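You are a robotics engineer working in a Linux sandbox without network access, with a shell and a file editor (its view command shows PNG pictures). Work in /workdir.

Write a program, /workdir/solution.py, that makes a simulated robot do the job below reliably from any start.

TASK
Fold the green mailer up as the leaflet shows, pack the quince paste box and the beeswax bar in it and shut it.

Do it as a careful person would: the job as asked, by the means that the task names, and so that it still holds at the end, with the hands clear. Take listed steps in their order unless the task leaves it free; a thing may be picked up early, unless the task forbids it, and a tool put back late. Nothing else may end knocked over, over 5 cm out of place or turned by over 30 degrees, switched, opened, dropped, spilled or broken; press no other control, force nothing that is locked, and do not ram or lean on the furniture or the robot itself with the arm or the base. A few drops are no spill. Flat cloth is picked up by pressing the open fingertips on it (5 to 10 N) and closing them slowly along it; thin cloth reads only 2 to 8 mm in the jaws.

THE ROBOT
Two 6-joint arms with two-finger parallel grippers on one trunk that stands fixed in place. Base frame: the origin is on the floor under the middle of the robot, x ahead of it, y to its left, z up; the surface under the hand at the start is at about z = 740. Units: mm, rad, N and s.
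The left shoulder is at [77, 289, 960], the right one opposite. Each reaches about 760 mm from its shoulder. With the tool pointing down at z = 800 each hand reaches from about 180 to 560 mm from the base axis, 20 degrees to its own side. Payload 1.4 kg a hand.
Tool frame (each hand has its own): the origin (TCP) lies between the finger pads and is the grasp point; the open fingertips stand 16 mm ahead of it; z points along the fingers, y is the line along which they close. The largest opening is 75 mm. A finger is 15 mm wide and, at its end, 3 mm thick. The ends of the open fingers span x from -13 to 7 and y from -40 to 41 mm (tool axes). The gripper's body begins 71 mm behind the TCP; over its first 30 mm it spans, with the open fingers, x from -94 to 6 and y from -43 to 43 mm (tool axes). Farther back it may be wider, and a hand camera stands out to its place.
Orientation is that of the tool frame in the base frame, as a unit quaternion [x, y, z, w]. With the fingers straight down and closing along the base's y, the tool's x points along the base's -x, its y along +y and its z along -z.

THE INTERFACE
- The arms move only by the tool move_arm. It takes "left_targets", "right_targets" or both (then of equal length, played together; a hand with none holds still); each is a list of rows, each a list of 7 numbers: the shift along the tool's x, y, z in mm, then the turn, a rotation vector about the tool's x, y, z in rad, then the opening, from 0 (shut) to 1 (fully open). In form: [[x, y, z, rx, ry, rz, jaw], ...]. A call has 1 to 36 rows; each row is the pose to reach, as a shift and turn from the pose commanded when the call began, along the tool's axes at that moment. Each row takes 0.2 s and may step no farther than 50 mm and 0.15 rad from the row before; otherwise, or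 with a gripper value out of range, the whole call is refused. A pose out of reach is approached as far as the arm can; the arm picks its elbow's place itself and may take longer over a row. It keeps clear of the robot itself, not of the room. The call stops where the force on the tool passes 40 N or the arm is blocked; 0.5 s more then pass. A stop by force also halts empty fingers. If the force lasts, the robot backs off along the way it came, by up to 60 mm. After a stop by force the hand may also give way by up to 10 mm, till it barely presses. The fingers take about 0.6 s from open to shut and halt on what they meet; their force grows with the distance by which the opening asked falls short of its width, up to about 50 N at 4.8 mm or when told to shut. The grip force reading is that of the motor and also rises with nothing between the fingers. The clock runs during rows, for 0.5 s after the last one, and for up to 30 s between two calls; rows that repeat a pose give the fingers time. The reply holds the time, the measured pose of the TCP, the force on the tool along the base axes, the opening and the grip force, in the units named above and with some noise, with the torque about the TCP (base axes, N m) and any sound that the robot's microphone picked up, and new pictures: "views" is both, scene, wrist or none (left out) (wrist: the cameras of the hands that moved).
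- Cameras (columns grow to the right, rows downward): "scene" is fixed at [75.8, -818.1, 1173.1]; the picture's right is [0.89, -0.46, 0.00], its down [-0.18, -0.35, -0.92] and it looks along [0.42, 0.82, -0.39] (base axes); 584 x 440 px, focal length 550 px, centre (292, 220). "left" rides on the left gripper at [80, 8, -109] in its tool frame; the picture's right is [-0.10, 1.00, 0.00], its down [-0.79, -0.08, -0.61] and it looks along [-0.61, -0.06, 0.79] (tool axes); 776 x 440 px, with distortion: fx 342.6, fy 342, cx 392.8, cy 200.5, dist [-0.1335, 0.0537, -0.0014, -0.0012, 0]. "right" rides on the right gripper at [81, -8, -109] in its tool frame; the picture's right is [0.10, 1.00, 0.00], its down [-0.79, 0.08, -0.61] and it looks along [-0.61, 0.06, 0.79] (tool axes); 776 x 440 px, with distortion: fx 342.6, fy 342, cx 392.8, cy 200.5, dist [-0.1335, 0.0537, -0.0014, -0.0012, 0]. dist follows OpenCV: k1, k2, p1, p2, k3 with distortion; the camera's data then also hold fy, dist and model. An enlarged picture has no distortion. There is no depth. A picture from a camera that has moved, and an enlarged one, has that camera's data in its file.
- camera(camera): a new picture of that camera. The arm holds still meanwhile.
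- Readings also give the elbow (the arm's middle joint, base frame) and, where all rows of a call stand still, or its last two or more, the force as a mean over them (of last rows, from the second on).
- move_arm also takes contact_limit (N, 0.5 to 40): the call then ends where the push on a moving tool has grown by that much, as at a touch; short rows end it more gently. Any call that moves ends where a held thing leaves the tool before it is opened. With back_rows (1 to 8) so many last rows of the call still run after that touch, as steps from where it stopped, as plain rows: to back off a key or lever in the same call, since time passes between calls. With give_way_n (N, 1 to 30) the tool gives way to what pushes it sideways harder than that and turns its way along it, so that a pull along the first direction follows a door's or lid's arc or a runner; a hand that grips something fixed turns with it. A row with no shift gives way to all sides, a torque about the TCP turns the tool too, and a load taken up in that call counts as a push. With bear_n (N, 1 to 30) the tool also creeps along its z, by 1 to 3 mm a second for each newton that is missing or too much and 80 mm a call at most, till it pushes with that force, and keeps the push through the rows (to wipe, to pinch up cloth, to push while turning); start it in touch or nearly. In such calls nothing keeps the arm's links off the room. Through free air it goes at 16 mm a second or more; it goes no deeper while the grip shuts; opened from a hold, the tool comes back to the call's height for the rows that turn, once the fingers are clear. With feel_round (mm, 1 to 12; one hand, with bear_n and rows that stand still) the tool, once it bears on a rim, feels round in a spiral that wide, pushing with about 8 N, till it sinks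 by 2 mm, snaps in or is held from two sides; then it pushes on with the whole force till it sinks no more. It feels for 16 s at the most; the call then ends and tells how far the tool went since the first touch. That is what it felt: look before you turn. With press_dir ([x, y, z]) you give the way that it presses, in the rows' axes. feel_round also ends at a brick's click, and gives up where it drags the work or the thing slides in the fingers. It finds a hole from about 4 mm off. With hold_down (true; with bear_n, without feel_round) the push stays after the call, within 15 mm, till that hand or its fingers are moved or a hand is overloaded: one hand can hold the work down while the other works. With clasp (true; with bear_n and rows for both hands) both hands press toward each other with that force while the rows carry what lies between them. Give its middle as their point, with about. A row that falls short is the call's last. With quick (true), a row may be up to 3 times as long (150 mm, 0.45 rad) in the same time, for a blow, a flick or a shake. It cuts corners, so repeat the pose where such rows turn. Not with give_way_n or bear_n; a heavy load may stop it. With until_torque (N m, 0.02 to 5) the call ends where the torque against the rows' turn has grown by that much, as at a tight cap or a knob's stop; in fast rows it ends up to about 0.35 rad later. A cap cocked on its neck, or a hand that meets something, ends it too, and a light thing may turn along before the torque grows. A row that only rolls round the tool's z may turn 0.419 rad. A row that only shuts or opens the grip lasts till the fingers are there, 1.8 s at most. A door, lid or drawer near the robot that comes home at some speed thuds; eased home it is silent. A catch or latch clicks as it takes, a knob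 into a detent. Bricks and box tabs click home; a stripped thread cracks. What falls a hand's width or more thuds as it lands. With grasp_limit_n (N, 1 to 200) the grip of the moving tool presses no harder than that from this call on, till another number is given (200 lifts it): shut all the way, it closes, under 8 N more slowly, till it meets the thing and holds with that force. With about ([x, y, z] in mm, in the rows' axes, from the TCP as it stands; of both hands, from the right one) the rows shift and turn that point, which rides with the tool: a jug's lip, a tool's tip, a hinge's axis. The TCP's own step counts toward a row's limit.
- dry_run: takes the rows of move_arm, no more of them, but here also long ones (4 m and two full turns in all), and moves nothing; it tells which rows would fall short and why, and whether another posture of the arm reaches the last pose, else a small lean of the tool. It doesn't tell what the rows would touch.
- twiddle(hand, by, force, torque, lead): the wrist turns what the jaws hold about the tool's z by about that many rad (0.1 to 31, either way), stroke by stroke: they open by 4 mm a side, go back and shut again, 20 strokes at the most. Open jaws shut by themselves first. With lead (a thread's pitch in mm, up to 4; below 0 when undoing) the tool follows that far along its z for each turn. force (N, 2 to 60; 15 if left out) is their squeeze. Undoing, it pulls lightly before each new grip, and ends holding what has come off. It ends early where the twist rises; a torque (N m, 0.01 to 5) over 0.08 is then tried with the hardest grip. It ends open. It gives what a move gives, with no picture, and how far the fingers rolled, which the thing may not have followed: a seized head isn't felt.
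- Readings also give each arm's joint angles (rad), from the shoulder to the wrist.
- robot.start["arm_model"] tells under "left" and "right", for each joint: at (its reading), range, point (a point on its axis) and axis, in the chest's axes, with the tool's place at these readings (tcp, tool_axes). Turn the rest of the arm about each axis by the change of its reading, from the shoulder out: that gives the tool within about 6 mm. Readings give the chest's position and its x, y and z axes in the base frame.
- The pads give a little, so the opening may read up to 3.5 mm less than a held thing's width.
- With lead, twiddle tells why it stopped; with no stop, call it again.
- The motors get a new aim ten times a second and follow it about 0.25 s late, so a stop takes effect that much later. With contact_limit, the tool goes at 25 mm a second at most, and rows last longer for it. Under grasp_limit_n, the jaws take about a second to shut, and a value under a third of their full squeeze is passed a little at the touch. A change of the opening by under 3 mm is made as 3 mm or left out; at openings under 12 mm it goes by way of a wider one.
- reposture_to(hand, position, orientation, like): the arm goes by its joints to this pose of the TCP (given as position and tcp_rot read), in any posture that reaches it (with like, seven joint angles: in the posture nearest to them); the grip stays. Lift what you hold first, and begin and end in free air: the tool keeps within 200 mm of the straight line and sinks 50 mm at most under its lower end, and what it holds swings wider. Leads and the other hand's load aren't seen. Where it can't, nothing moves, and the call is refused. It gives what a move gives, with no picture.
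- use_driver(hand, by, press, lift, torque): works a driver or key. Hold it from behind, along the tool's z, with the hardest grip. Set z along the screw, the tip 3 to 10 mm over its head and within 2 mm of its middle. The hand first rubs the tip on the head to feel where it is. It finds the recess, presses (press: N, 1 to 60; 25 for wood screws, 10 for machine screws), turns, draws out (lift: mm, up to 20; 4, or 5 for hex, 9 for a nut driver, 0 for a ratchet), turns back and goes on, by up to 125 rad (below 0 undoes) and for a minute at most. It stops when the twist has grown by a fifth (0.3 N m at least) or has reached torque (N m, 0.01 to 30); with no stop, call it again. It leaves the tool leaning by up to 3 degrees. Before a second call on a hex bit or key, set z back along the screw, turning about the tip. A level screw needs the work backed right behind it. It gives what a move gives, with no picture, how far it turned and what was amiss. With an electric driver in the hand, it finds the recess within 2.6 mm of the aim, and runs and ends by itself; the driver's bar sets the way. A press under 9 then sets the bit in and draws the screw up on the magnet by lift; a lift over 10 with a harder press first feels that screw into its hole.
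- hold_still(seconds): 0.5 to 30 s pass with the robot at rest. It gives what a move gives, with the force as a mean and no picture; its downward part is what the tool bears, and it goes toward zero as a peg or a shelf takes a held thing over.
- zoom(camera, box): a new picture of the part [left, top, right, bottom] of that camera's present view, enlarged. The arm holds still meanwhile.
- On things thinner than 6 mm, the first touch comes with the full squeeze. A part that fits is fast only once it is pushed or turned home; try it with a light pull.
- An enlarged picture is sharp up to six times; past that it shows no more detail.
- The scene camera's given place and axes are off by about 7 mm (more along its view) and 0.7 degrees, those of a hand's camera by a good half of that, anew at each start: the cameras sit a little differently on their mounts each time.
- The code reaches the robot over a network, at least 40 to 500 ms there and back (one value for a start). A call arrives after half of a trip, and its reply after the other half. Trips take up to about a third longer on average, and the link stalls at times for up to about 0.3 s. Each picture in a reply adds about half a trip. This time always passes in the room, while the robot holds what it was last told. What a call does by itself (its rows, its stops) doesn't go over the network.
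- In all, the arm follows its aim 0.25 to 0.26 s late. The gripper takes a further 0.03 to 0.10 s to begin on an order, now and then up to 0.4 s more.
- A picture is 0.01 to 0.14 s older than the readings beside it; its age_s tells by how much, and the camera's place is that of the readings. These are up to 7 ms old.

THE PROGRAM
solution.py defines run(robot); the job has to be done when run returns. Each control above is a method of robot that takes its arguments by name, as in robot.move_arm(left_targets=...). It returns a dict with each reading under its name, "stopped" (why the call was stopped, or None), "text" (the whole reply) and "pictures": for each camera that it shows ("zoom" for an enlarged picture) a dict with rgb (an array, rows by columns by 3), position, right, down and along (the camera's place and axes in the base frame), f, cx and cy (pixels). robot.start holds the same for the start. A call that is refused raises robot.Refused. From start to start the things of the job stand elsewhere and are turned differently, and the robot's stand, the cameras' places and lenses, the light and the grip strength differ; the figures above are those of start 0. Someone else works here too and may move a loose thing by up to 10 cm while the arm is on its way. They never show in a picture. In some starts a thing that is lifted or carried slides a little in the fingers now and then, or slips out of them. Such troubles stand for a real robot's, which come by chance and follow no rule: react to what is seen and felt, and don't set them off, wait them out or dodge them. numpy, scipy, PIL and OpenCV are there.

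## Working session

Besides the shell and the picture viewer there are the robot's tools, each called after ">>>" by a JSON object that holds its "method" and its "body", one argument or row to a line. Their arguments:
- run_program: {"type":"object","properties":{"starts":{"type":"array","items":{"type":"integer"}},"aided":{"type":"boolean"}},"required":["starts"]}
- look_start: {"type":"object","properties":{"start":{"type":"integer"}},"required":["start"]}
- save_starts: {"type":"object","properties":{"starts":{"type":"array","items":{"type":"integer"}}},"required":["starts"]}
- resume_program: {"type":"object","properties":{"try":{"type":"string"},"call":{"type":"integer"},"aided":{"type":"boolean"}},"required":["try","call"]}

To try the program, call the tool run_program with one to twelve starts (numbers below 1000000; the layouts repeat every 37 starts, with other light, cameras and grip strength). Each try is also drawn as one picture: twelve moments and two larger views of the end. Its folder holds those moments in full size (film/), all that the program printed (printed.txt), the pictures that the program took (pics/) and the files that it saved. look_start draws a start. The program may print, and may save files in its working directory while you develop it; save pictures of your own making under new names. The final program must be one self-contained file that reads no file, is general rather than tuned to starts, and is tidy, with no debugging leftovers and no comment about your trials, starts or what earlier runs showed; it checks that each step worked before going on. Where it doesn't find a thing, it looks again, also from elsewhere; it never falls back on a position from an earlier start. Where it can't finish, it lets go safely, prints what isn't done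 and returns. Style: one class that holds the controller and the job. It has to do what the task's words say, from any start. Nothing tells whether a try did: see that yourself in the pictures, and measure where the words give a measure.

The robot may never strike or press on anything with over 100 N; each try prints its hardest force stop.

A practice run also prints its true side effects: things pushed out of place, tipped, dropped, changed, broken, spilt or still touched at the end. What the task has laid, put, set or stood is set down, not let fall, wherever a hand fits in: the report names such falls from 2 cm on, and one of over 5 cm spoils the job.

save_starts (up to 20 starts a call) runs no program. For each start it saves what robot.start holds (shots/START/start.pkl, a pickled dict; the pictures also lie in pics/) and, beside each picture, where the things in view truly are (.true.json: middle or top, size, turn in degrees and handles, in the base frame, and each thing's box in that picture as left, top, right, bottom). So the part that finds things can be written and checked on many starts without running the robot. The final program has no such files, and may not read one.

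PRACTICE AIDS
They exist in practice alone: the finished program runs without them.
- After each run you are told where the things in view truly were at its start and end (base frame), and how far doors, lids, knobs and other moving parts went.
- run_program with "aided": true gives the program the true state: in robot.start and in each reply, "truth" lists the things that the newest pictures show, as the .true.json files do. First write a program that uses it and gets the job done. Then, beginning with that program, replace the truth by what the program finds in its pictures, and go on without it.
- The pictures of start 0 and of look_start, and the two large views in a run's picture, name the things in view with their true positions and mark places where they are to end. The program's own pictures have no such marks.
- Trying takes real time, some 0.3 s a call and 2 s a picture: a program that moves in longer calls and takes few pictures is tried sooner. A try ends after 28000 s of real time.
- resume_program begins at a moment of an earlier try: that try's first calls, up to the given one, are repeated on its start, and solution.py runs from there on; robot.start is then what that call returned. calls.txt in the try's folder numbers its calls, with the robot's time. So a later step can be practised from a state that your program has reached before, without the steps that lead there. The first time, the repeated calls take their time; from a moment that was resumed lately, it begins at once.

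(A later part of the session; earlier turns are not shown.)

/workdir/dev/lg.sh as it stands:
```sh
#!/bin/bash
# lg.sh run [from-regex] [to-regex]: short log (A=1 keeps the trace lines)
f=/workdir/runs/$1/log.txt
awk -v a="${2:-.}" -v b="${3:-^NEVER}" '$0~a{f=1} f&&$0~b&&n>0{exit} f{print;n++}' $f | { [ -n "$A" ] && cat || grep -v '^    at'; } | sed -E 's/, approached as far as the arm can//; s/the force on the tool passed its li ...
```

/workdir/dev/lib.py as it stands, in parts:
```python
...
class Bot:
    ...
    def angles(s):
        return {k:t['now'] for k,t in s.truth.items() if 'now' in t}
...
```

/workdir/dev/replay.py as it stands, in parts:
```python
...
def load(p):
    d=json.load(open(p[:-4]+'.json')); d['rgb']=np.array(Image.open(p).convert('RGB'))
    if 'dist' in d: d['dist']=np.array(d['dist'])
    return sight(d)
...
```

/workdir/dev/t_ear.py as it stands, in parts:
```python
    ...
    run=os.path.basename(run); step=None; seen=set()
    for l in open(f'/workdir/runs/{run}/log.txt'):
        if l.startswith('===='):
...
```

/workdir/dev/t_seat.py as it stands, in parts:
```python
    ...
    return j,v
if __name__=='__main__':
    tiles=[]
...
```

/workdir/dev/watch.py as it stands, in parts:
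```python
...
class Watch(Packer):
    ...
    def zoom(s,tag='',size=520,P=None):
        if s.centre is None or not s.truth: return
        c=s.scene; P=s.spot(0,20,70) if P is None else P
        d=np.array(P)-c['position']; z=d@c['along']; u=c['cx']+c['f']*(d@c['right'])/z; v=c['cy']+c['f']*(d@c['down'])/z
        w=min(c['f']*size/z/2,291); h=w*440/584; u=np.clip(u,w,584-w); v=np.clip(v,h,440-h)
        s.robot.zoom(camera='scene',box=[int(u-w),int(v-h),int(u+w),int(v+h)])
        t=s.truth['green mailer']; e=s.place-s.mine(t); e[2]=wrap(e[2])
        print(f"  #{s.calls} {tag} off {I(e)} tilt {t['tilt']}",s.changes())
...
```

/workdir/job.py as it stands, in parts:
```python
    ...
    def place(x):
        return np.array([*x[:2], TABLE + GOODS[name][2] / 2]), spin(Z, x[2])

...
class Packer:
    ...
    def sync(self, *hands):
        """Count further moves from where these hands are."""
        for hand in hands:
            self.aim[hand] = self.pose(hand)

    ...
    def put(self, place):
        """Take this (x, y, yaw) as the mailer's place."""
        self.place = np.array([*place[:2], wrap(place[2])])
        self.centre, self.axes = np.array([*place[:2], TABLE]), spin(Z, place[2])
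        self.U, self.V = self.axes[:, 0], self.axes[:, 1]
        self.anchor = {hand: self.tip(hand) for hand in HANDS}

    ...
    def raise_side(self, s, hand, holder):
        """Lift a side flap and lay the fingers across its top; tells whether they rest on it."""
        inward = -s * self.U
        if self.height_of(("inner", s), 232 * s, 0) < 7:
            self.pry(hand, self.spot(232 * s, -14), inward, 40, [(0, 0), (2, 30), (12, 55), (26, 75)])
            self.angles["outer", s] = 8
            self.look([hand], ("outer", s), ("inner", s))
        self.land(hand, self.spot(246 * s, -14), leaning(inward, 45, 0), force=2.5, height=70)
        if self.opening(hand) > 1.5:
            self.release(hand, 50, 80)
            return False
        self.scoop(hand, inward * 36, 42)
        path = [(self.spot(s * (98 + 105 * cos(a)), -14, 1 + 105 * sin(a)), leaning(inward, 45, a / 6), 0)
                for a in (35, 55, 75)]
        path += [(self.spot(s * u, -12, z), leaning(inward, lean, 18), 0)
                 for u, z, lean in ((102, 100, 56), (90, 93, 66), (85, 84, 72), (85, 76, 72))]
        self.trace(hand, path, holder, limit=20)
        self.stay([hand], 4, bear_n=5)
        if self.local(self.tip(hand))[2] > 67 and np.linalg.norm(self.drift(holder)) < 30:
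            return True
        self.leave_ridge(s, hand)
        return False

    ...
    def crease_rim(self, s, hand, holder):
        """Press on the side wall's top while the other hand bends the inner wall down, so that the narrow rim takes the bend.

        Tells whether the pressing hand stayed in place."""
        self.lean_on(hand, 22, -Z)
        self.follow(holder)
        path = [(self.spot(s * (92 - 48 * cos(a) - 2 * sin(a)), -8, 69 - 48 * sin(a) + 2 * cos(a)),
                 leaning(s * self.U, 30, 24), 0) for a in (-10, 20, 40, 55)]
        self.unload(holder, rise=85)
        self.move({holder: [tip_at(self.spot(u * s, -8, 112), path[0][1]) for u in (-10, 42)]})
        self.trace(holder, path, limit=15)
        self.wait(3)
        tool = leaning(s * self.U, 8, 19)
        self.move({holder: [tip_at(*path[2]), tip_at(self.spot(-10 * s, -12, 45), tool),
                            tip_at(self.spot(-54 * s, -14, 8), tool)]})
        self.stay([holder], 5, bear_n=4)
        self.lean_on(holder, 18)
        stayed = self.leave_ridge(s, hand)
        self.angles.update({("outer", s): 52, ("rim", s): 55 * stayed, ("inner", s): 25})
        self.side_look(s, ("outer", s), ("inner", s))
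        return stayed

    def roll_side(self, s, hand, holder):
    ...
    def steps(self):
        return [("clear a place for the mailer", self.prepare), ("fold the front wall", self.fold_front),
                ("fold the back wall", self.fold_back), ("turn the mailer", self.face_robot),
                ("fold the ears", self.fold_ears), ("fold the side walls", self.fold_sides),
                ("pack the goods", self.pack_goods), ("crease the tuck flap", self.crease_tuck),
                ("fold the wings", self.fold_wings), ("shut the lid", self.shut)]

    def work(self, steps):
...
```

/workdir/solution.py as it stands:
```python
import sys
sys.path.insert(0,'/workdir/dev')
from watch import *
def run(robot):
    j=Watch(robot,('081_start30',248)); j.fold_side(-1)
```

>>> {"method": "resume_program", "body": {
  "try": "081_start30",
  "call": 247,
  "aided": true
}}

```text
start 30: the program ran to its end; ended at 540 s after 116 calls; force stops 0; side effects: none; picture: runs/082_start30/film.png
truly, at the start (base frame, mm): green mailer middle [435.0, -60.0, 741.0], turned 150.0 degrees; quince paste box middle [500.0, 375.0, 749.0], turned 54.0 degrees; green mailer inside top [433.0, -63.0, 743.0], turned 150.0 degrees; beeswax bar middle [447.0, -418.0, 749.0], turned -154.0 degrees; green mailer tuck flap middle [303.0, -292.0, 741.0], turned to -0.0 degrees (shut 90.0, open 0.0); green mailer lid middle [345.0, -217.0, 741.0], turned to -0.0 degrees (shut 90.0, open 0.0); green mailer left lid wing middle [442.0, -273.0, 741.0], turned to 0.0 degrees (shut 90.0, open 0.0); green mailer right lid wing middle [249.0, -163.0, 741.0], turned to 0.0 degrees (shut 90.0, open 0.0)
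truly, at the end (base frame, mm): green mailer middle [441.0, -5.0, 741.0], turned -98.0 degrees; quince paste box middle [460.0, 462.0, 749.0], turned 2.0 degrees; green mailer inside top [445.0, -5.0, 743.0], turned -98.0 degrees; beeswax bar middle [483.0, -452.0, 749.0], turned -179.0 degrees; green mailer right inner wall middle [412.0, -205.0, 742.0], turned to -0.1 degrees (shut 90.0, open 0.0); green mailer right lid wing middle [490.0, -124.0, 864.0], turned to -1.2 degrees (shut 90.0, open 0.0); green mailer right wall top middle [417.0, -170.0, 742.0], turned to -0.1 degrees (shut 90.0, open 0.0); green mailer right front ear middle [394.0, -95.0, 773.0], turned to 87.1 degrees (shut 90.0, open 0.0); green mailer right outer wall middle [422.0, -135.0, 742.0], turned to 0.6 degrees (shut 90.0, open 0.0); green mailer left wall top middle [454.0, 89.0, 806.0], turned to 92.9 degrees (shut 90.0, open 0.0); green mailer left front ear middle [421.0, 94.0, 773.0], turned to 89.5 degrees (shut 90.0, open 0.0); green mailer right back ear middle [461.0, -104.0, 774.0], turned to 88.3 degrees (shut 90.0, open 0.0); green mailer left outer wall middle [455.0, 93.0, 774.0], turned to 89.6 degrees (shut 90.0, open 0.0); green mailer left lid wing middle [520.0, 96.0, 864.0], turned to -0.1 degrees (shut 90.0, open 0.0); green mailer left inner wall middle [454.0, 86.0, 774.0], turned to 86.4 degrees (shut 90.0, open 0.0); green mailer left back ear middle [488.0, 85.0, 774.0], turned to 89.5 degrees (shut 90.0, open 0.0)
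truly, parts that move: green mailer tuck flap turns from 90 (shut) to 0 (open) degrees: -0 at the start, -0.5 to -0 on the way, -0.4 at the end; green mailer lid turns from 90 (shut) to 0 (open) degrees: -0 at the start, -6.3 to -0 on the way, -1.4 at the end; green mailer left lid wing turns from 90 (shut) to 0 (open) degrees: 0 at the start, -1.7 to 0.6 on the way, -0.1 at the end; green mailer right lid wing turns from 90 (shut) to 0 (open) degrees: 0 at the start, -1.7 to 0.4 on the way, -1.2 at the end; green mailer right front ear turns from 90 (shut) to 0 (open) degrees: -15.5 at the start, -15.5 to 154 on the way, 87.1 at the end; green mailer right inner wall turns from 90 (shut) to 0 (open) degrees: -0 at the start, -0.1 to -0 on the way, -0.1 at the end; green mailer left front ear turns from 90 (shut) to 0 (open) degrees: -15.5 at the start, -15.5 to 157 on the way, 89.5 at the end; green mailer left inner wall turns from 90 (shut) to 0 (open) degrees: -0 at the start, -0.1 to 109.1 on the way, 86.4 at the end
```

```bash
cd /workdir; r=$(ls -d runs/*_start30 | tail -1); echo $r; sed -n 244,251p runs/081_start30/calls.txt; A=1 W=170 dev/lg.sh $(basename $r) '==== raise_side' '==== roll_side' | cut -c1-150; tail -3 $r/log.txt | cut -c1-200
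```

```text
runs/082_start30
244 360.9 s move_arm
245 364.5 s move_arm
246 365.7 s move_arm
247 367.0 s move_arm
248 368.6 s move_arm
249 371.1 s move_arm
250 371.2 s camera
251 371.5 s camera
==== raise_side -1 left right call 275 t409
  pry l [-197,-14,9] lag [33,0,0] F [-11,5,8] open 60.7
  look03 l [0.88] [444,-7,-97] err [3,1,-1] front=89(90) back=90(90) lid=-1(-1) Lo=1(0) Li=11(14) | Li=14 lid=-1
  scoop l [-216,-10,2] lag [6,-1,0] F [-8,4,3] open 0.0
    at [-187,-12,62] err [-3,2,1] lag [5,-2,2] F [-4,3,-1] holder [49,-19,1] [5,-3,26]
    at [-156,-13,89] err [2,0,2] lag [3,-2,0] F [-3,2,-1] holder [49,-19,1] [5,-3,25]
    at [-123,-15,103] err [2,-1,1] lag [2,-1,0] F [-2,2,0] holder [49,-19,1] [6,-4,26]
    at [-102,-10,102] err [0,1,2] lag [1,-3,-2] F [-1,0,1] holder [49,-19,1] [5,-4,26]
    at [-89,-12,96] err [2,0,3] lag [0,-3,-5] F [-1,1,3] holder [49,-19,1] [6,-3,25]
    at [-84,-12,89] err [1,-1,5] lag [-1,-2,-10] F [-1,0,5] holder [49,-18,1] [5,-4,25]
    at [-83,-13,79] err [2,-1,3] lag [-3,-1,-15] F [0,-1,8] holder [49,-18,1] [4,-3,25]
  raise_side l [-83,-13,79] lag [-3,-1,-2] F [-1,-1,8] open 0.0
  #296 raise_side off [3,0,-1] Lfe=90 Lbe=90 Lo=90 Lr=28 Li=41
==== crease_rim -1 left right call 296 t441
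  lean l [-80,-13,66] lag [-6,-1,-7] F [0,-1,20] open 0.0
    at [-45,-8,78] err [0,0,-1] lag [1,0,-4] F [1,-1,1]
    at [-45,-8,54] err [1,0,0] lag [0,1,-4] F [1,-1,2]
    at [-53,-8,37] err [1,0,-2] lag [-1,1,-2] F [5,-3,2]
    at [-61,-8,30] err [1,0,-1] lag [-2,2,-1] F [4,-3,2]
  crease_rim r [54,-13,4] lag [0,-1,-1] F [1,-1,5] open 0.0
  lean r [54,-13,2] lag [0,0,-5] F [6,-4,18] open 0.0
  leave_ridge l [-81,-13,67] lag [-5,-1,-2] F [0,3,8] open 0.0
  look04 l [0.71] [443,-9,-97] err [1,-1,-1] front=88(89) back=90(89) lid=-3(-1) Lo=51(49) Li=24(24) | Lfe=88 Lo=49 Lr=57 Li=24
  roll_side l [-83, -11, 65] lag [-2, 1, -7] F [-8, -3, 18] open 0.0
  leave_ridge l [-83, -11, 67] lag [-2, 1, -2] F [-6, 0, 7] open 0.0
  look06 l+r [0.86] [449, -10, -99] err [1, 0, 0] front=88(88) back=88(88) lid=-1(-1) Lo=88(90) | Lfe=90 back=88 Lr=93 Li=86
```

```bash
cd /workdir; cat > dev/sol_scoop.py <<'EOF'
import sys,re
sys.path.insert(0,'/workdir/dev')
from watch import *
def info(run):
    t=open(f'/workdir/runs/{run}/log.txt').read(); m=re.search(r'==== raise_side -1 \w+ \w+ call (\d+).*?look(\d+)',t,re.S)
    cam=[int(l.split()[0]) for l in open(f'/workdir/runs/{run}/calls.txt') if l.strip().endswith('camera')]
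    return int(m[1]),m[2],min(c for c in cam if c>int(m[1]))
RUNS=['081_start30','073_start11','074_start9','075_start41']
def run(robot):
    r=min(RUNS,key=lambda r:abs(float(open(f'/workdir/runs/{r}/calls.txt').read().splitlines()[info(r)[2]-1].split()[1])-robot.start['time']))
    at,look,cam=info(r); j=Watch(robot,(r,at)); print(r); j.sync('left'); j.jaw['left']=60
    d=pickle.load(open(f'/workdir/runs/{r}/look{look}.pkl','rb')); j.put(d['after'][0]); j.angles=d['after'][1]; j.angles['inner',-1]=12
    j.raise_side(-1,'left','right')
if __name__=='__main__':
    for r in RUNS: print(r,info(r))
EOF
python3 dev/sol_scoop.py; cp dev/sol_scoop.py solution.py
```

```text
081_start30 (273, '07', 280)
073_start11 (253, '18', 260)
074_start9 (230, '17', 240)
075_start41 (247, '19', 254)
```

>>> {"method": "resume_program", "body": {
  "try": "081_start30",
  "call": 280,
  "aided": true
}}

```text
start 30: the program ran to its end; ended at 441 s after 15 calls; force stops 0; side effects: farm box is still touched; farm box left inner is still touched; picture: runs/083_start30/film.png
truly, at the start (base frame, mm): green mailer middle [435.0, -60.0, 741.0], turned 150.0 degrees; quince paste box middle [500.0, 375.0, 749.0], turned 54.0 degrees; green mailer inside top [433.0, -63.0, 743.0], turned 150.0 degrees; beeswax bar middle [447.0, -418.0, 749.0], turned -154.0 degrees; green mailer tuck flap middle [303.0, -292.0, 741.0], turned to -0.0 degrees (shut 90.0, open 0.0); green mailer lid middle [345.0, -217.0, 741.0], turned to -0.0 degrees (shut 90.0, open 0.0); green mailer left lid wing middle [442.0, -273.0, 741.0], turned to 0.0 degrees (shut 90.0, open 0.0); green mailer right lid wing middle [249.0, -163.0, 741.0], turned to 0.0 degrees (shut 90.0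, open 0.0)
truly, at the end (base frame, mm): green mailer middle [434.0, -5.0, 741.0], turned -96.0 degrees; quince paste box middle [460.0, 462.0, 749.0], turned 2.0 degrees; green mailer inside top [438.0, -5.0, 743.0], turned -96.0 degrees; beeswax bar middle [483.0, -452.0, 749.0], turned -179.0 degrees; green mailer left wall top middle [444.0, 91.0, 810.0], turned to 27.2 degrees (shut 90.0, open 0.0); green mailer left inner wall middle [441.0, 63.0, 831.0], turned to 27.1 degrees (shut 90.0, open 0.0); green mailer right front ear middle [391.0, -97.0, 773.0], turned to 87.1 degrees (shut 90.0, open 0.0); green mailer left outer wall middle [444.0, 93.0, 774.0], turned to 90.4 degrees (shut 90.0, open 0.0); green mailer left front ear middle [411.0, 93.0, 773.0], turned to 90.0 degrees (shut 90.0, open 0.0); green mailer right back ear middle [457.0, -103.0, 773.0], turned to 88.3 degrees (shut 90.0, open 0.0); green mailer front wall middle [375.0, 1.0, 774.0], turned to 89.3 degrees (shut 90.0, open 0.0); green mailer left back ear middle [477.0, 86.0, 773.0], turned to 90.0 degrees (shut 90.0, open 0.0); green mailer right outer wall middle [421.0, -135.0, 742.0], turned to 0.5 degrees (shut 90.0, open 0.0); green mailer left lid wing middle [507.0, 99.0, 865.0], turned to 0.5 degrees (shut 90.0, open 0.0); green mailer back wall middle [493.0, -11.0, 774.0], turned to 89.5 degrees (shut 90.0, open 0.0); green mailer right wall top middle [417.0, -171.0, 742.0], turned to -0.1 degrees (shut 90.0, open 0.0)
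truly, parts that move: green mailer tuck flap turns from 90 (shut) to 0 (open) degrees: -0 at the start, -0 to -0 on the way, -0 at the end; green mailer lid turns from 90 (shut) to 0 (open) degrees: -0 at the start, -5.7 to -0 on the way, -1.6 at the end; green mailer left lid wing turns from 90 (shut) to 0 (open) degrees: 0 at the start, -1.5 to 6.6 on the way, 0.5 at the end; green mailer right lid wing turns from 90 (shut) to 0 (open) degrees: 0 at the start, -1.4 to 0 on the way, -1.3 at the end; green mailer right front ear turns from 90 (shut) to 0 (open) degrees: 87.2 at the start, 87.1 to 87.2 on the way, 87.1 at the end; green mailer left front ear turns from 90 (shut) to 0 (open) degrees: 87.3 at the start, 87.2 to 90 on the way, 90 at the end; green mailer front wall turns from 90 (shut) to 0 (open) degrees: 77.4 at the start, 77.2 to 92.3 on the way, 89.3 at the end; green mailer right back ear turns from 90 (shut) to 0 (open) degrees: 88.4 at the start, 88.3 to 88.4 on the way, 88.3 at the end
```

>>> {"method": "resume_program", "body": {
  "try": "073_start11",
  "call": 260,
  "aided": true
}}

```text
start 11: the program ran to its end; ended at 404 s after 17 calls; force stops 0; side effects: farm box is still touched; picture: runs/084_start11/film.png
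truly, at the start (base frame, mm): green mailer middle [324.0, -78.0, 741.0], turned -68.0 degrees; quince paste box middle [320.0, 281.0, 749.0], turned -91.0 degrees; green mailer inside top [327.0, -77.0, 743.0], turned -68.0 degrees; beeswax bar middle [283.0, -449.0, 749.0], turned 76.0 degrees; green mailer right front ear middle [285.0, -224.0, 741.0], turned to -0.0 degrees (shut 90.0, open 0.0); green mailer left outer wall middle [275.0, 43.0, 741.0], turned to -0.0 degrees (shut 90.0, open 0.0); green mailer left wall top middle [261.0, 77.0, 741.0], turned to 0.0 degrees (shut 90.0, open 0.0); green mailer right wall top middle [386.0, -233.0, 741.0], turned to 0.0 degrees (shut 90.0, open 0.0); green mailer right outer wall middle [373.0, -200.0, 741.0], turned to -0.0 degrees (shut 90.0, open 0.0); green mailer right inner wall middle [399.0, -266.0, 741.0], turned to 0.0 degrees (shut 90.0, open 0.0); green mailer left inner wall middle [248.0, 109.0, 741.0], turned to 0.0 degrees (shut 90.0, open 0.0); green mailer left front ear middle [195.0, 1.0, 741.0], turned to -0.0 degrees (shut 90.0, open 0.0); green mailer left back ear middle [362.0, 68.0, 741.0], turned to 0.0 degrees (shut 90.0, open 0.0); green mailer front wall middle [239.0, -112.0, 741.0], turned to 0.0 degrees (shut 90.0, open 0.0); green mailer back wall middle [409.0, -44.0, 741.0], turned to -0.0 degrees (shut 90.0, open 0.0); green mailer right back ear middle [453.0, -157.0, 741.0], turned to 0.0 degrees (shut 90.0, open 0.0)
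truly, at the end (base frame, mm): green mailer middle [422.0, 5.0, 741.0], turned -93.0 degrees; quince paste box middle [444.0, 457.0, 749.0], turned 180.0 degrees; green mailer inside top [426.0, 5.0, 743.0], turned -93.0 degrees; beeswax bar middle [450.0, -456.0, 749.0], turned -180.0 degrees; green mailer right front ear middle [386.0, -89.0, 772.0], turned to 89.1 degrees (shut 90.0, open 0.0); green mailer right back ear middle [452.0, -93.0, 774.0], turned to 86.3 degrees (shut 90.0, open 0.0); green mailer front wall middle [364.0, 8.0, 774.0], turned to 92.1 degrees (shut 90.0, open 0.0); green mailer right outer wall middle [416.0, -126.0, 742.0], turned to 0.3 degrees (shut 90.0, open 0.0); green mailer back wall middle [483.0, 2.0, 774.0], turned to 86.4 degrees (shut 90.0, open 0.0); green mailer right wall top middle [414.0, -162.0, 742.0], turned to -0.0 degrees (shut 90.0, open 0.0); green mailer left lid wing middle [496.0, 113.0, 864.0], turned to 0.1 degrees (shut 90.0, open 0.0); green mailer left inner wall middle [431.0, 207.0, 742.0], turned to 1.4 degrees (shut 90.0, open 0.0); green mailer left wall top middle [430.0, 172.0, 742.0], turned to -0.1 degrees (shut 90.0, open 0.0); green mailer left front ear middle [395.0, 102.0, 772.0], turned to 87.8 degrees (shut 90.0, open 0.0); green mailer right lid wing middle [486.0, -109.0, 864.0], turned to 0.3 degrees (shut 90.0, open 0.0); green mailer right inner wall middle [413.0, -197.0, 742.0], turned to -0.0 degrees (shut 90.0, open 0.0)
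truly, parts that move: green mailer right front ear turns from 90 (shut) to 0 (open) degrees: -0 at the start, -50.9 to 158.9 on the way, 89.1 at the end; green mailer left outer wall turns from 90 (shut) to 0 (open) degrees: -0 at the start, -0 to 0.6 on the way, 0 at the end; green mailer left wall top turns from 90 (shut) to 0 (open) degrees: 0 at the start, -0.8 to 0 on the way, -0.1 at the end; green mailer right wall top turns from 90 (shut) to 0 (open) degrees: 0 at the start, 0 to 0.3 on the way, -0 at the end; green mailer right outer wall turns from 90 (shut) to 0 (open) degrees: -0 at the start, -0 to 0.9 on the way, 0.3 at the end; green mailer right inner wall turns from 90 (shut) to 0 (open) degrees: 0 at the start, 0 to 0.1 on the way, -0 at the end; green mailer left inner wall turns from 90 (shut) to 0 (open) degrees: 0 at the start, -0.1 to 1.4 on the way, 1.4 at the end; green mailer left front ear turns from 90 (shut) to 0 (open) degrees: -0 at the start, -50.9 to 156.5 on the way, 87.8 at the end
```

```bash
cd /workdir; for r in $(ls -d runs/* | tail -2); do echo $r; cut -c1-150 $r/log.txt; done
```

```text
runs/083_start30
081_start30
==== raise_side -1 left right call 274 t 422.4 05:32:26
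  scoop l [-226, -14, 2] lag [16, 0, 0] F [-18, 3, 9] open 0.0
    at [-179, -14, 64] err [5, 0, 3] lag [3, 0, 3] F [-2, -1, -1] holder [52, -18, 1] [6, -4, 28]
    at [-157, -15, 88] err [2, -1, 1] lag [2, 1, 3] F [-3, 4, -1] holder [52, -18, 1] [6, -4, 27]
    at [-124, -14, 105] err [1, 0, 3] lag [1, 1, 0] F [-3, 4, -1] holder [52, -18, 1] [5, -4, 27]
    at [-102, -9, 102] err [0, 3, 2] lag [0, -2, -1] F [-2, 0, 2] holder [52, -18, 1] [6, -4, 27]
    at [-89, -12, 94] err [1, -1, 1] lag [-1, -1, -2] F [-2, -2, 4] holder [52, -18, 1] [6, -5, 27]
    at [-84, -12, 90] err [1, -1, 6] lag [-3, -1, -9] F [-2, 0, 6] holder [52, -18, 2] [4, -3, 25]
    at [-84, -13, 82] err [1, -1, 6] lag [-4, 0, -16] F [0, 1, 7] holder [52, -18, 2] [5, -3, 25]
  raise_side l [-84, -13, 82] lag [-4, 0, -2] F [0, 1, 8] open 0.0
  #288 raise_side off [3, 1, 0] tilt 0 Rfe=87 Rbe=88 front=89 back=90 Li=27 Lr=27 Lfe=90 Lo=90 lid=-2 Lbe=90
runs/084_start11
073_start11
==== raise_side -1 left right call 254 t 382.4 05:41:39
  scoop l [-226, -14, 0] lag [16, 0, 0] F [-18, 2, 10] open 0.0
    at [-183, -15, 62] err [0, -1, 1] lag [0, 1, -1] F [-1, 4, -3] holder [54, -15, 3] [6, -3, 25]
    at [-157, -15, 88] err [0, -1, 1] lag [0, 2, -2] F [-1, 4, -1] holder [54, -15, 3] [6, -4, 24]
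    at [-122, -13, 103] err [3, 1, 1] lag [-2, 1, -3] F [0, 4, -2] holder [54, -15, 3] [5, -3, 25]
    at [-103, -10, 100] err [-1, 2, 0] lag [-1, -1, -3] F [1, -2, 3] holder [54, -15, 3] [5, -3, 25]
    at [-89, -12, 94] err [1, 0, 1] lag [-2, -1, -5] F [-1, 1, 2] holder [54, -15, 3] [6, -3, 24]
    at [-84, -11, 81] err [0, 0, -3] lag [-2, -1, -3] F [0, 0, 1] holder [54, -15, 3] [6, -3, 24]
    at [-84, -13, 76] err [0, -1, 0] lag [-2, 0, -3] F [0, 0, 3] holder [54, -15, 3] [6, -4, 26]
  raise_side l [-84, -12, 64] lag [-2, -1, -1] F [0, -2, 2] open 0.0
  leave_ridge l [-83, -13, 61] lag [-3, -1, -1] F [-1, -1, 6] open 0.0
  #270 raise_side off [0, 0, 0] tilt 0 Rfe=89 Rbe=86 front=92 back=86 Lfe=88 Lbe=88 lid=-2
```

```bash
cd /workdir; python3 - <<'EOF'
s=open('job.py').read()
def rep(old,new):
    global s
    assert s.count(old)==1,(s.count(old),old)
    s=s.replace(old,new)
rep('''232 * s, 0) < 7:''','''232 * s, 0) < 14:''')
rep('''        return stayed
''','''        return stayed and self.angles["outer", s] > 20
''')
rep('''        Tells whether the pressing hand stayed in place."""''','''        Tells whether the pressing hand stayed in place and the side flap then stands."""''')
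open('job.py','w').write(s)
EOF
grep -h -A12 "==== crease_rim" runs/07[345]_*/log.txt | grep -o "look.*[LR]o=[-0-9]*([-0-9]*)" | grep -o "[LR]o=[-0-9]*([-0-9]*)" | tr '\n' ' ' | fold -w 200; echo; grep "====" runs/081_start30/log.txt | tail -6
cat > solution.py <<'EOF'
import sys
sys.path.insert(0,'/workdir/dev')
from watch import *
class W(Watch):
    n=0
    def tuck_in(s,farther):
        s.n+=1; super().tuck_in(-28 if s.n==1 else farther)
def run(robot):
    import re
    c=int(re.findall(r'==== shut  call (\d+)',open('/workdir/runs/081_start30/log.txt').read())[0])
    j=W(robot,('081_start30',c)); j.work(j.steps()[-1:]); j.zoom('end')
EOF
```

```text
Lo=52(52) Ro=52(52) Lo=52(52) Ro=52(52) Lo=52(52) Ro=52(52) Lo=53(50) Ro=52(52) Lo=53(52) Ro=53(52) Lo=53(51) Ro=52(52) Lo=53(52) Ro=52(49) Lo=53(50) Ro=53(52) Lo=55(52) Ro=53(52) Lo=49(51) Ro=52(52) 
Lo=54(52) Ro=57(50) Lo=52(51) Ro=52(52) Lo=53(52) Ro=51(49) Lo=52(48) Ro=52(52) Lo=55(52) Ro=51(48) Lo=53(52) Ro=52(52) Lo=52(52) Ro=53(52) Lo=54(52) Ro=52(15) Ro=52(5) Lo=55(52) Ro=54(52) Lo=54(51) R
o=52(52) Lo=52(52) Ro=53(52) Lo=52(52) Ro=54(52) Lo=55(52) Ro=52(52) Lo=54(52) Ro=52(52) Lo=54(52) Ro=51(50) Lo=55(52) Ro=54(52) Lo=55(52) Ro=52(52) Lo=52(52) Ro=53(52) Lo=55(52) Ro=52(52) Lo=53(52) R
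o=52(52) Lo=54(52) Ro=49(52) 
==== fold_wings  call 618 t 892.1 05:11:42
==== fold_wing -1 left right 19 call 629 t 908.0 05:12:14
==== fold_wing 1 right left 19 call 664 t 954.4 05:14:15
==== swing_home  call 688 t 985.3 05:15:12
==== shut  call 707 t 1010.0 05:15:40
==== tuck_in 0 call 707 t 1010.0 05:15:40
```

```bash
cd /workdir && cp job.py dev/job_085.py && cat solution.py && wc -l job.py
```

```text
import sys
sys.path.insert(0,'/workdir/dev')
from watch import *
class W(Watch):
    n=0
    def tuck_in(s,farther):
        s.n+=1; super().tuck_in(-28 if s.n==1 else farther)
def run(robot):
    import re
    c=int(re.findall(r'==== shut  call (\d+)',open('/workdir/runs/081_start30/log.txt').read())[0])
    j=W(robot,('081_start30',c)); j.work(j.steps()[-1:]); j.zoom('end')
1538 job.py
```

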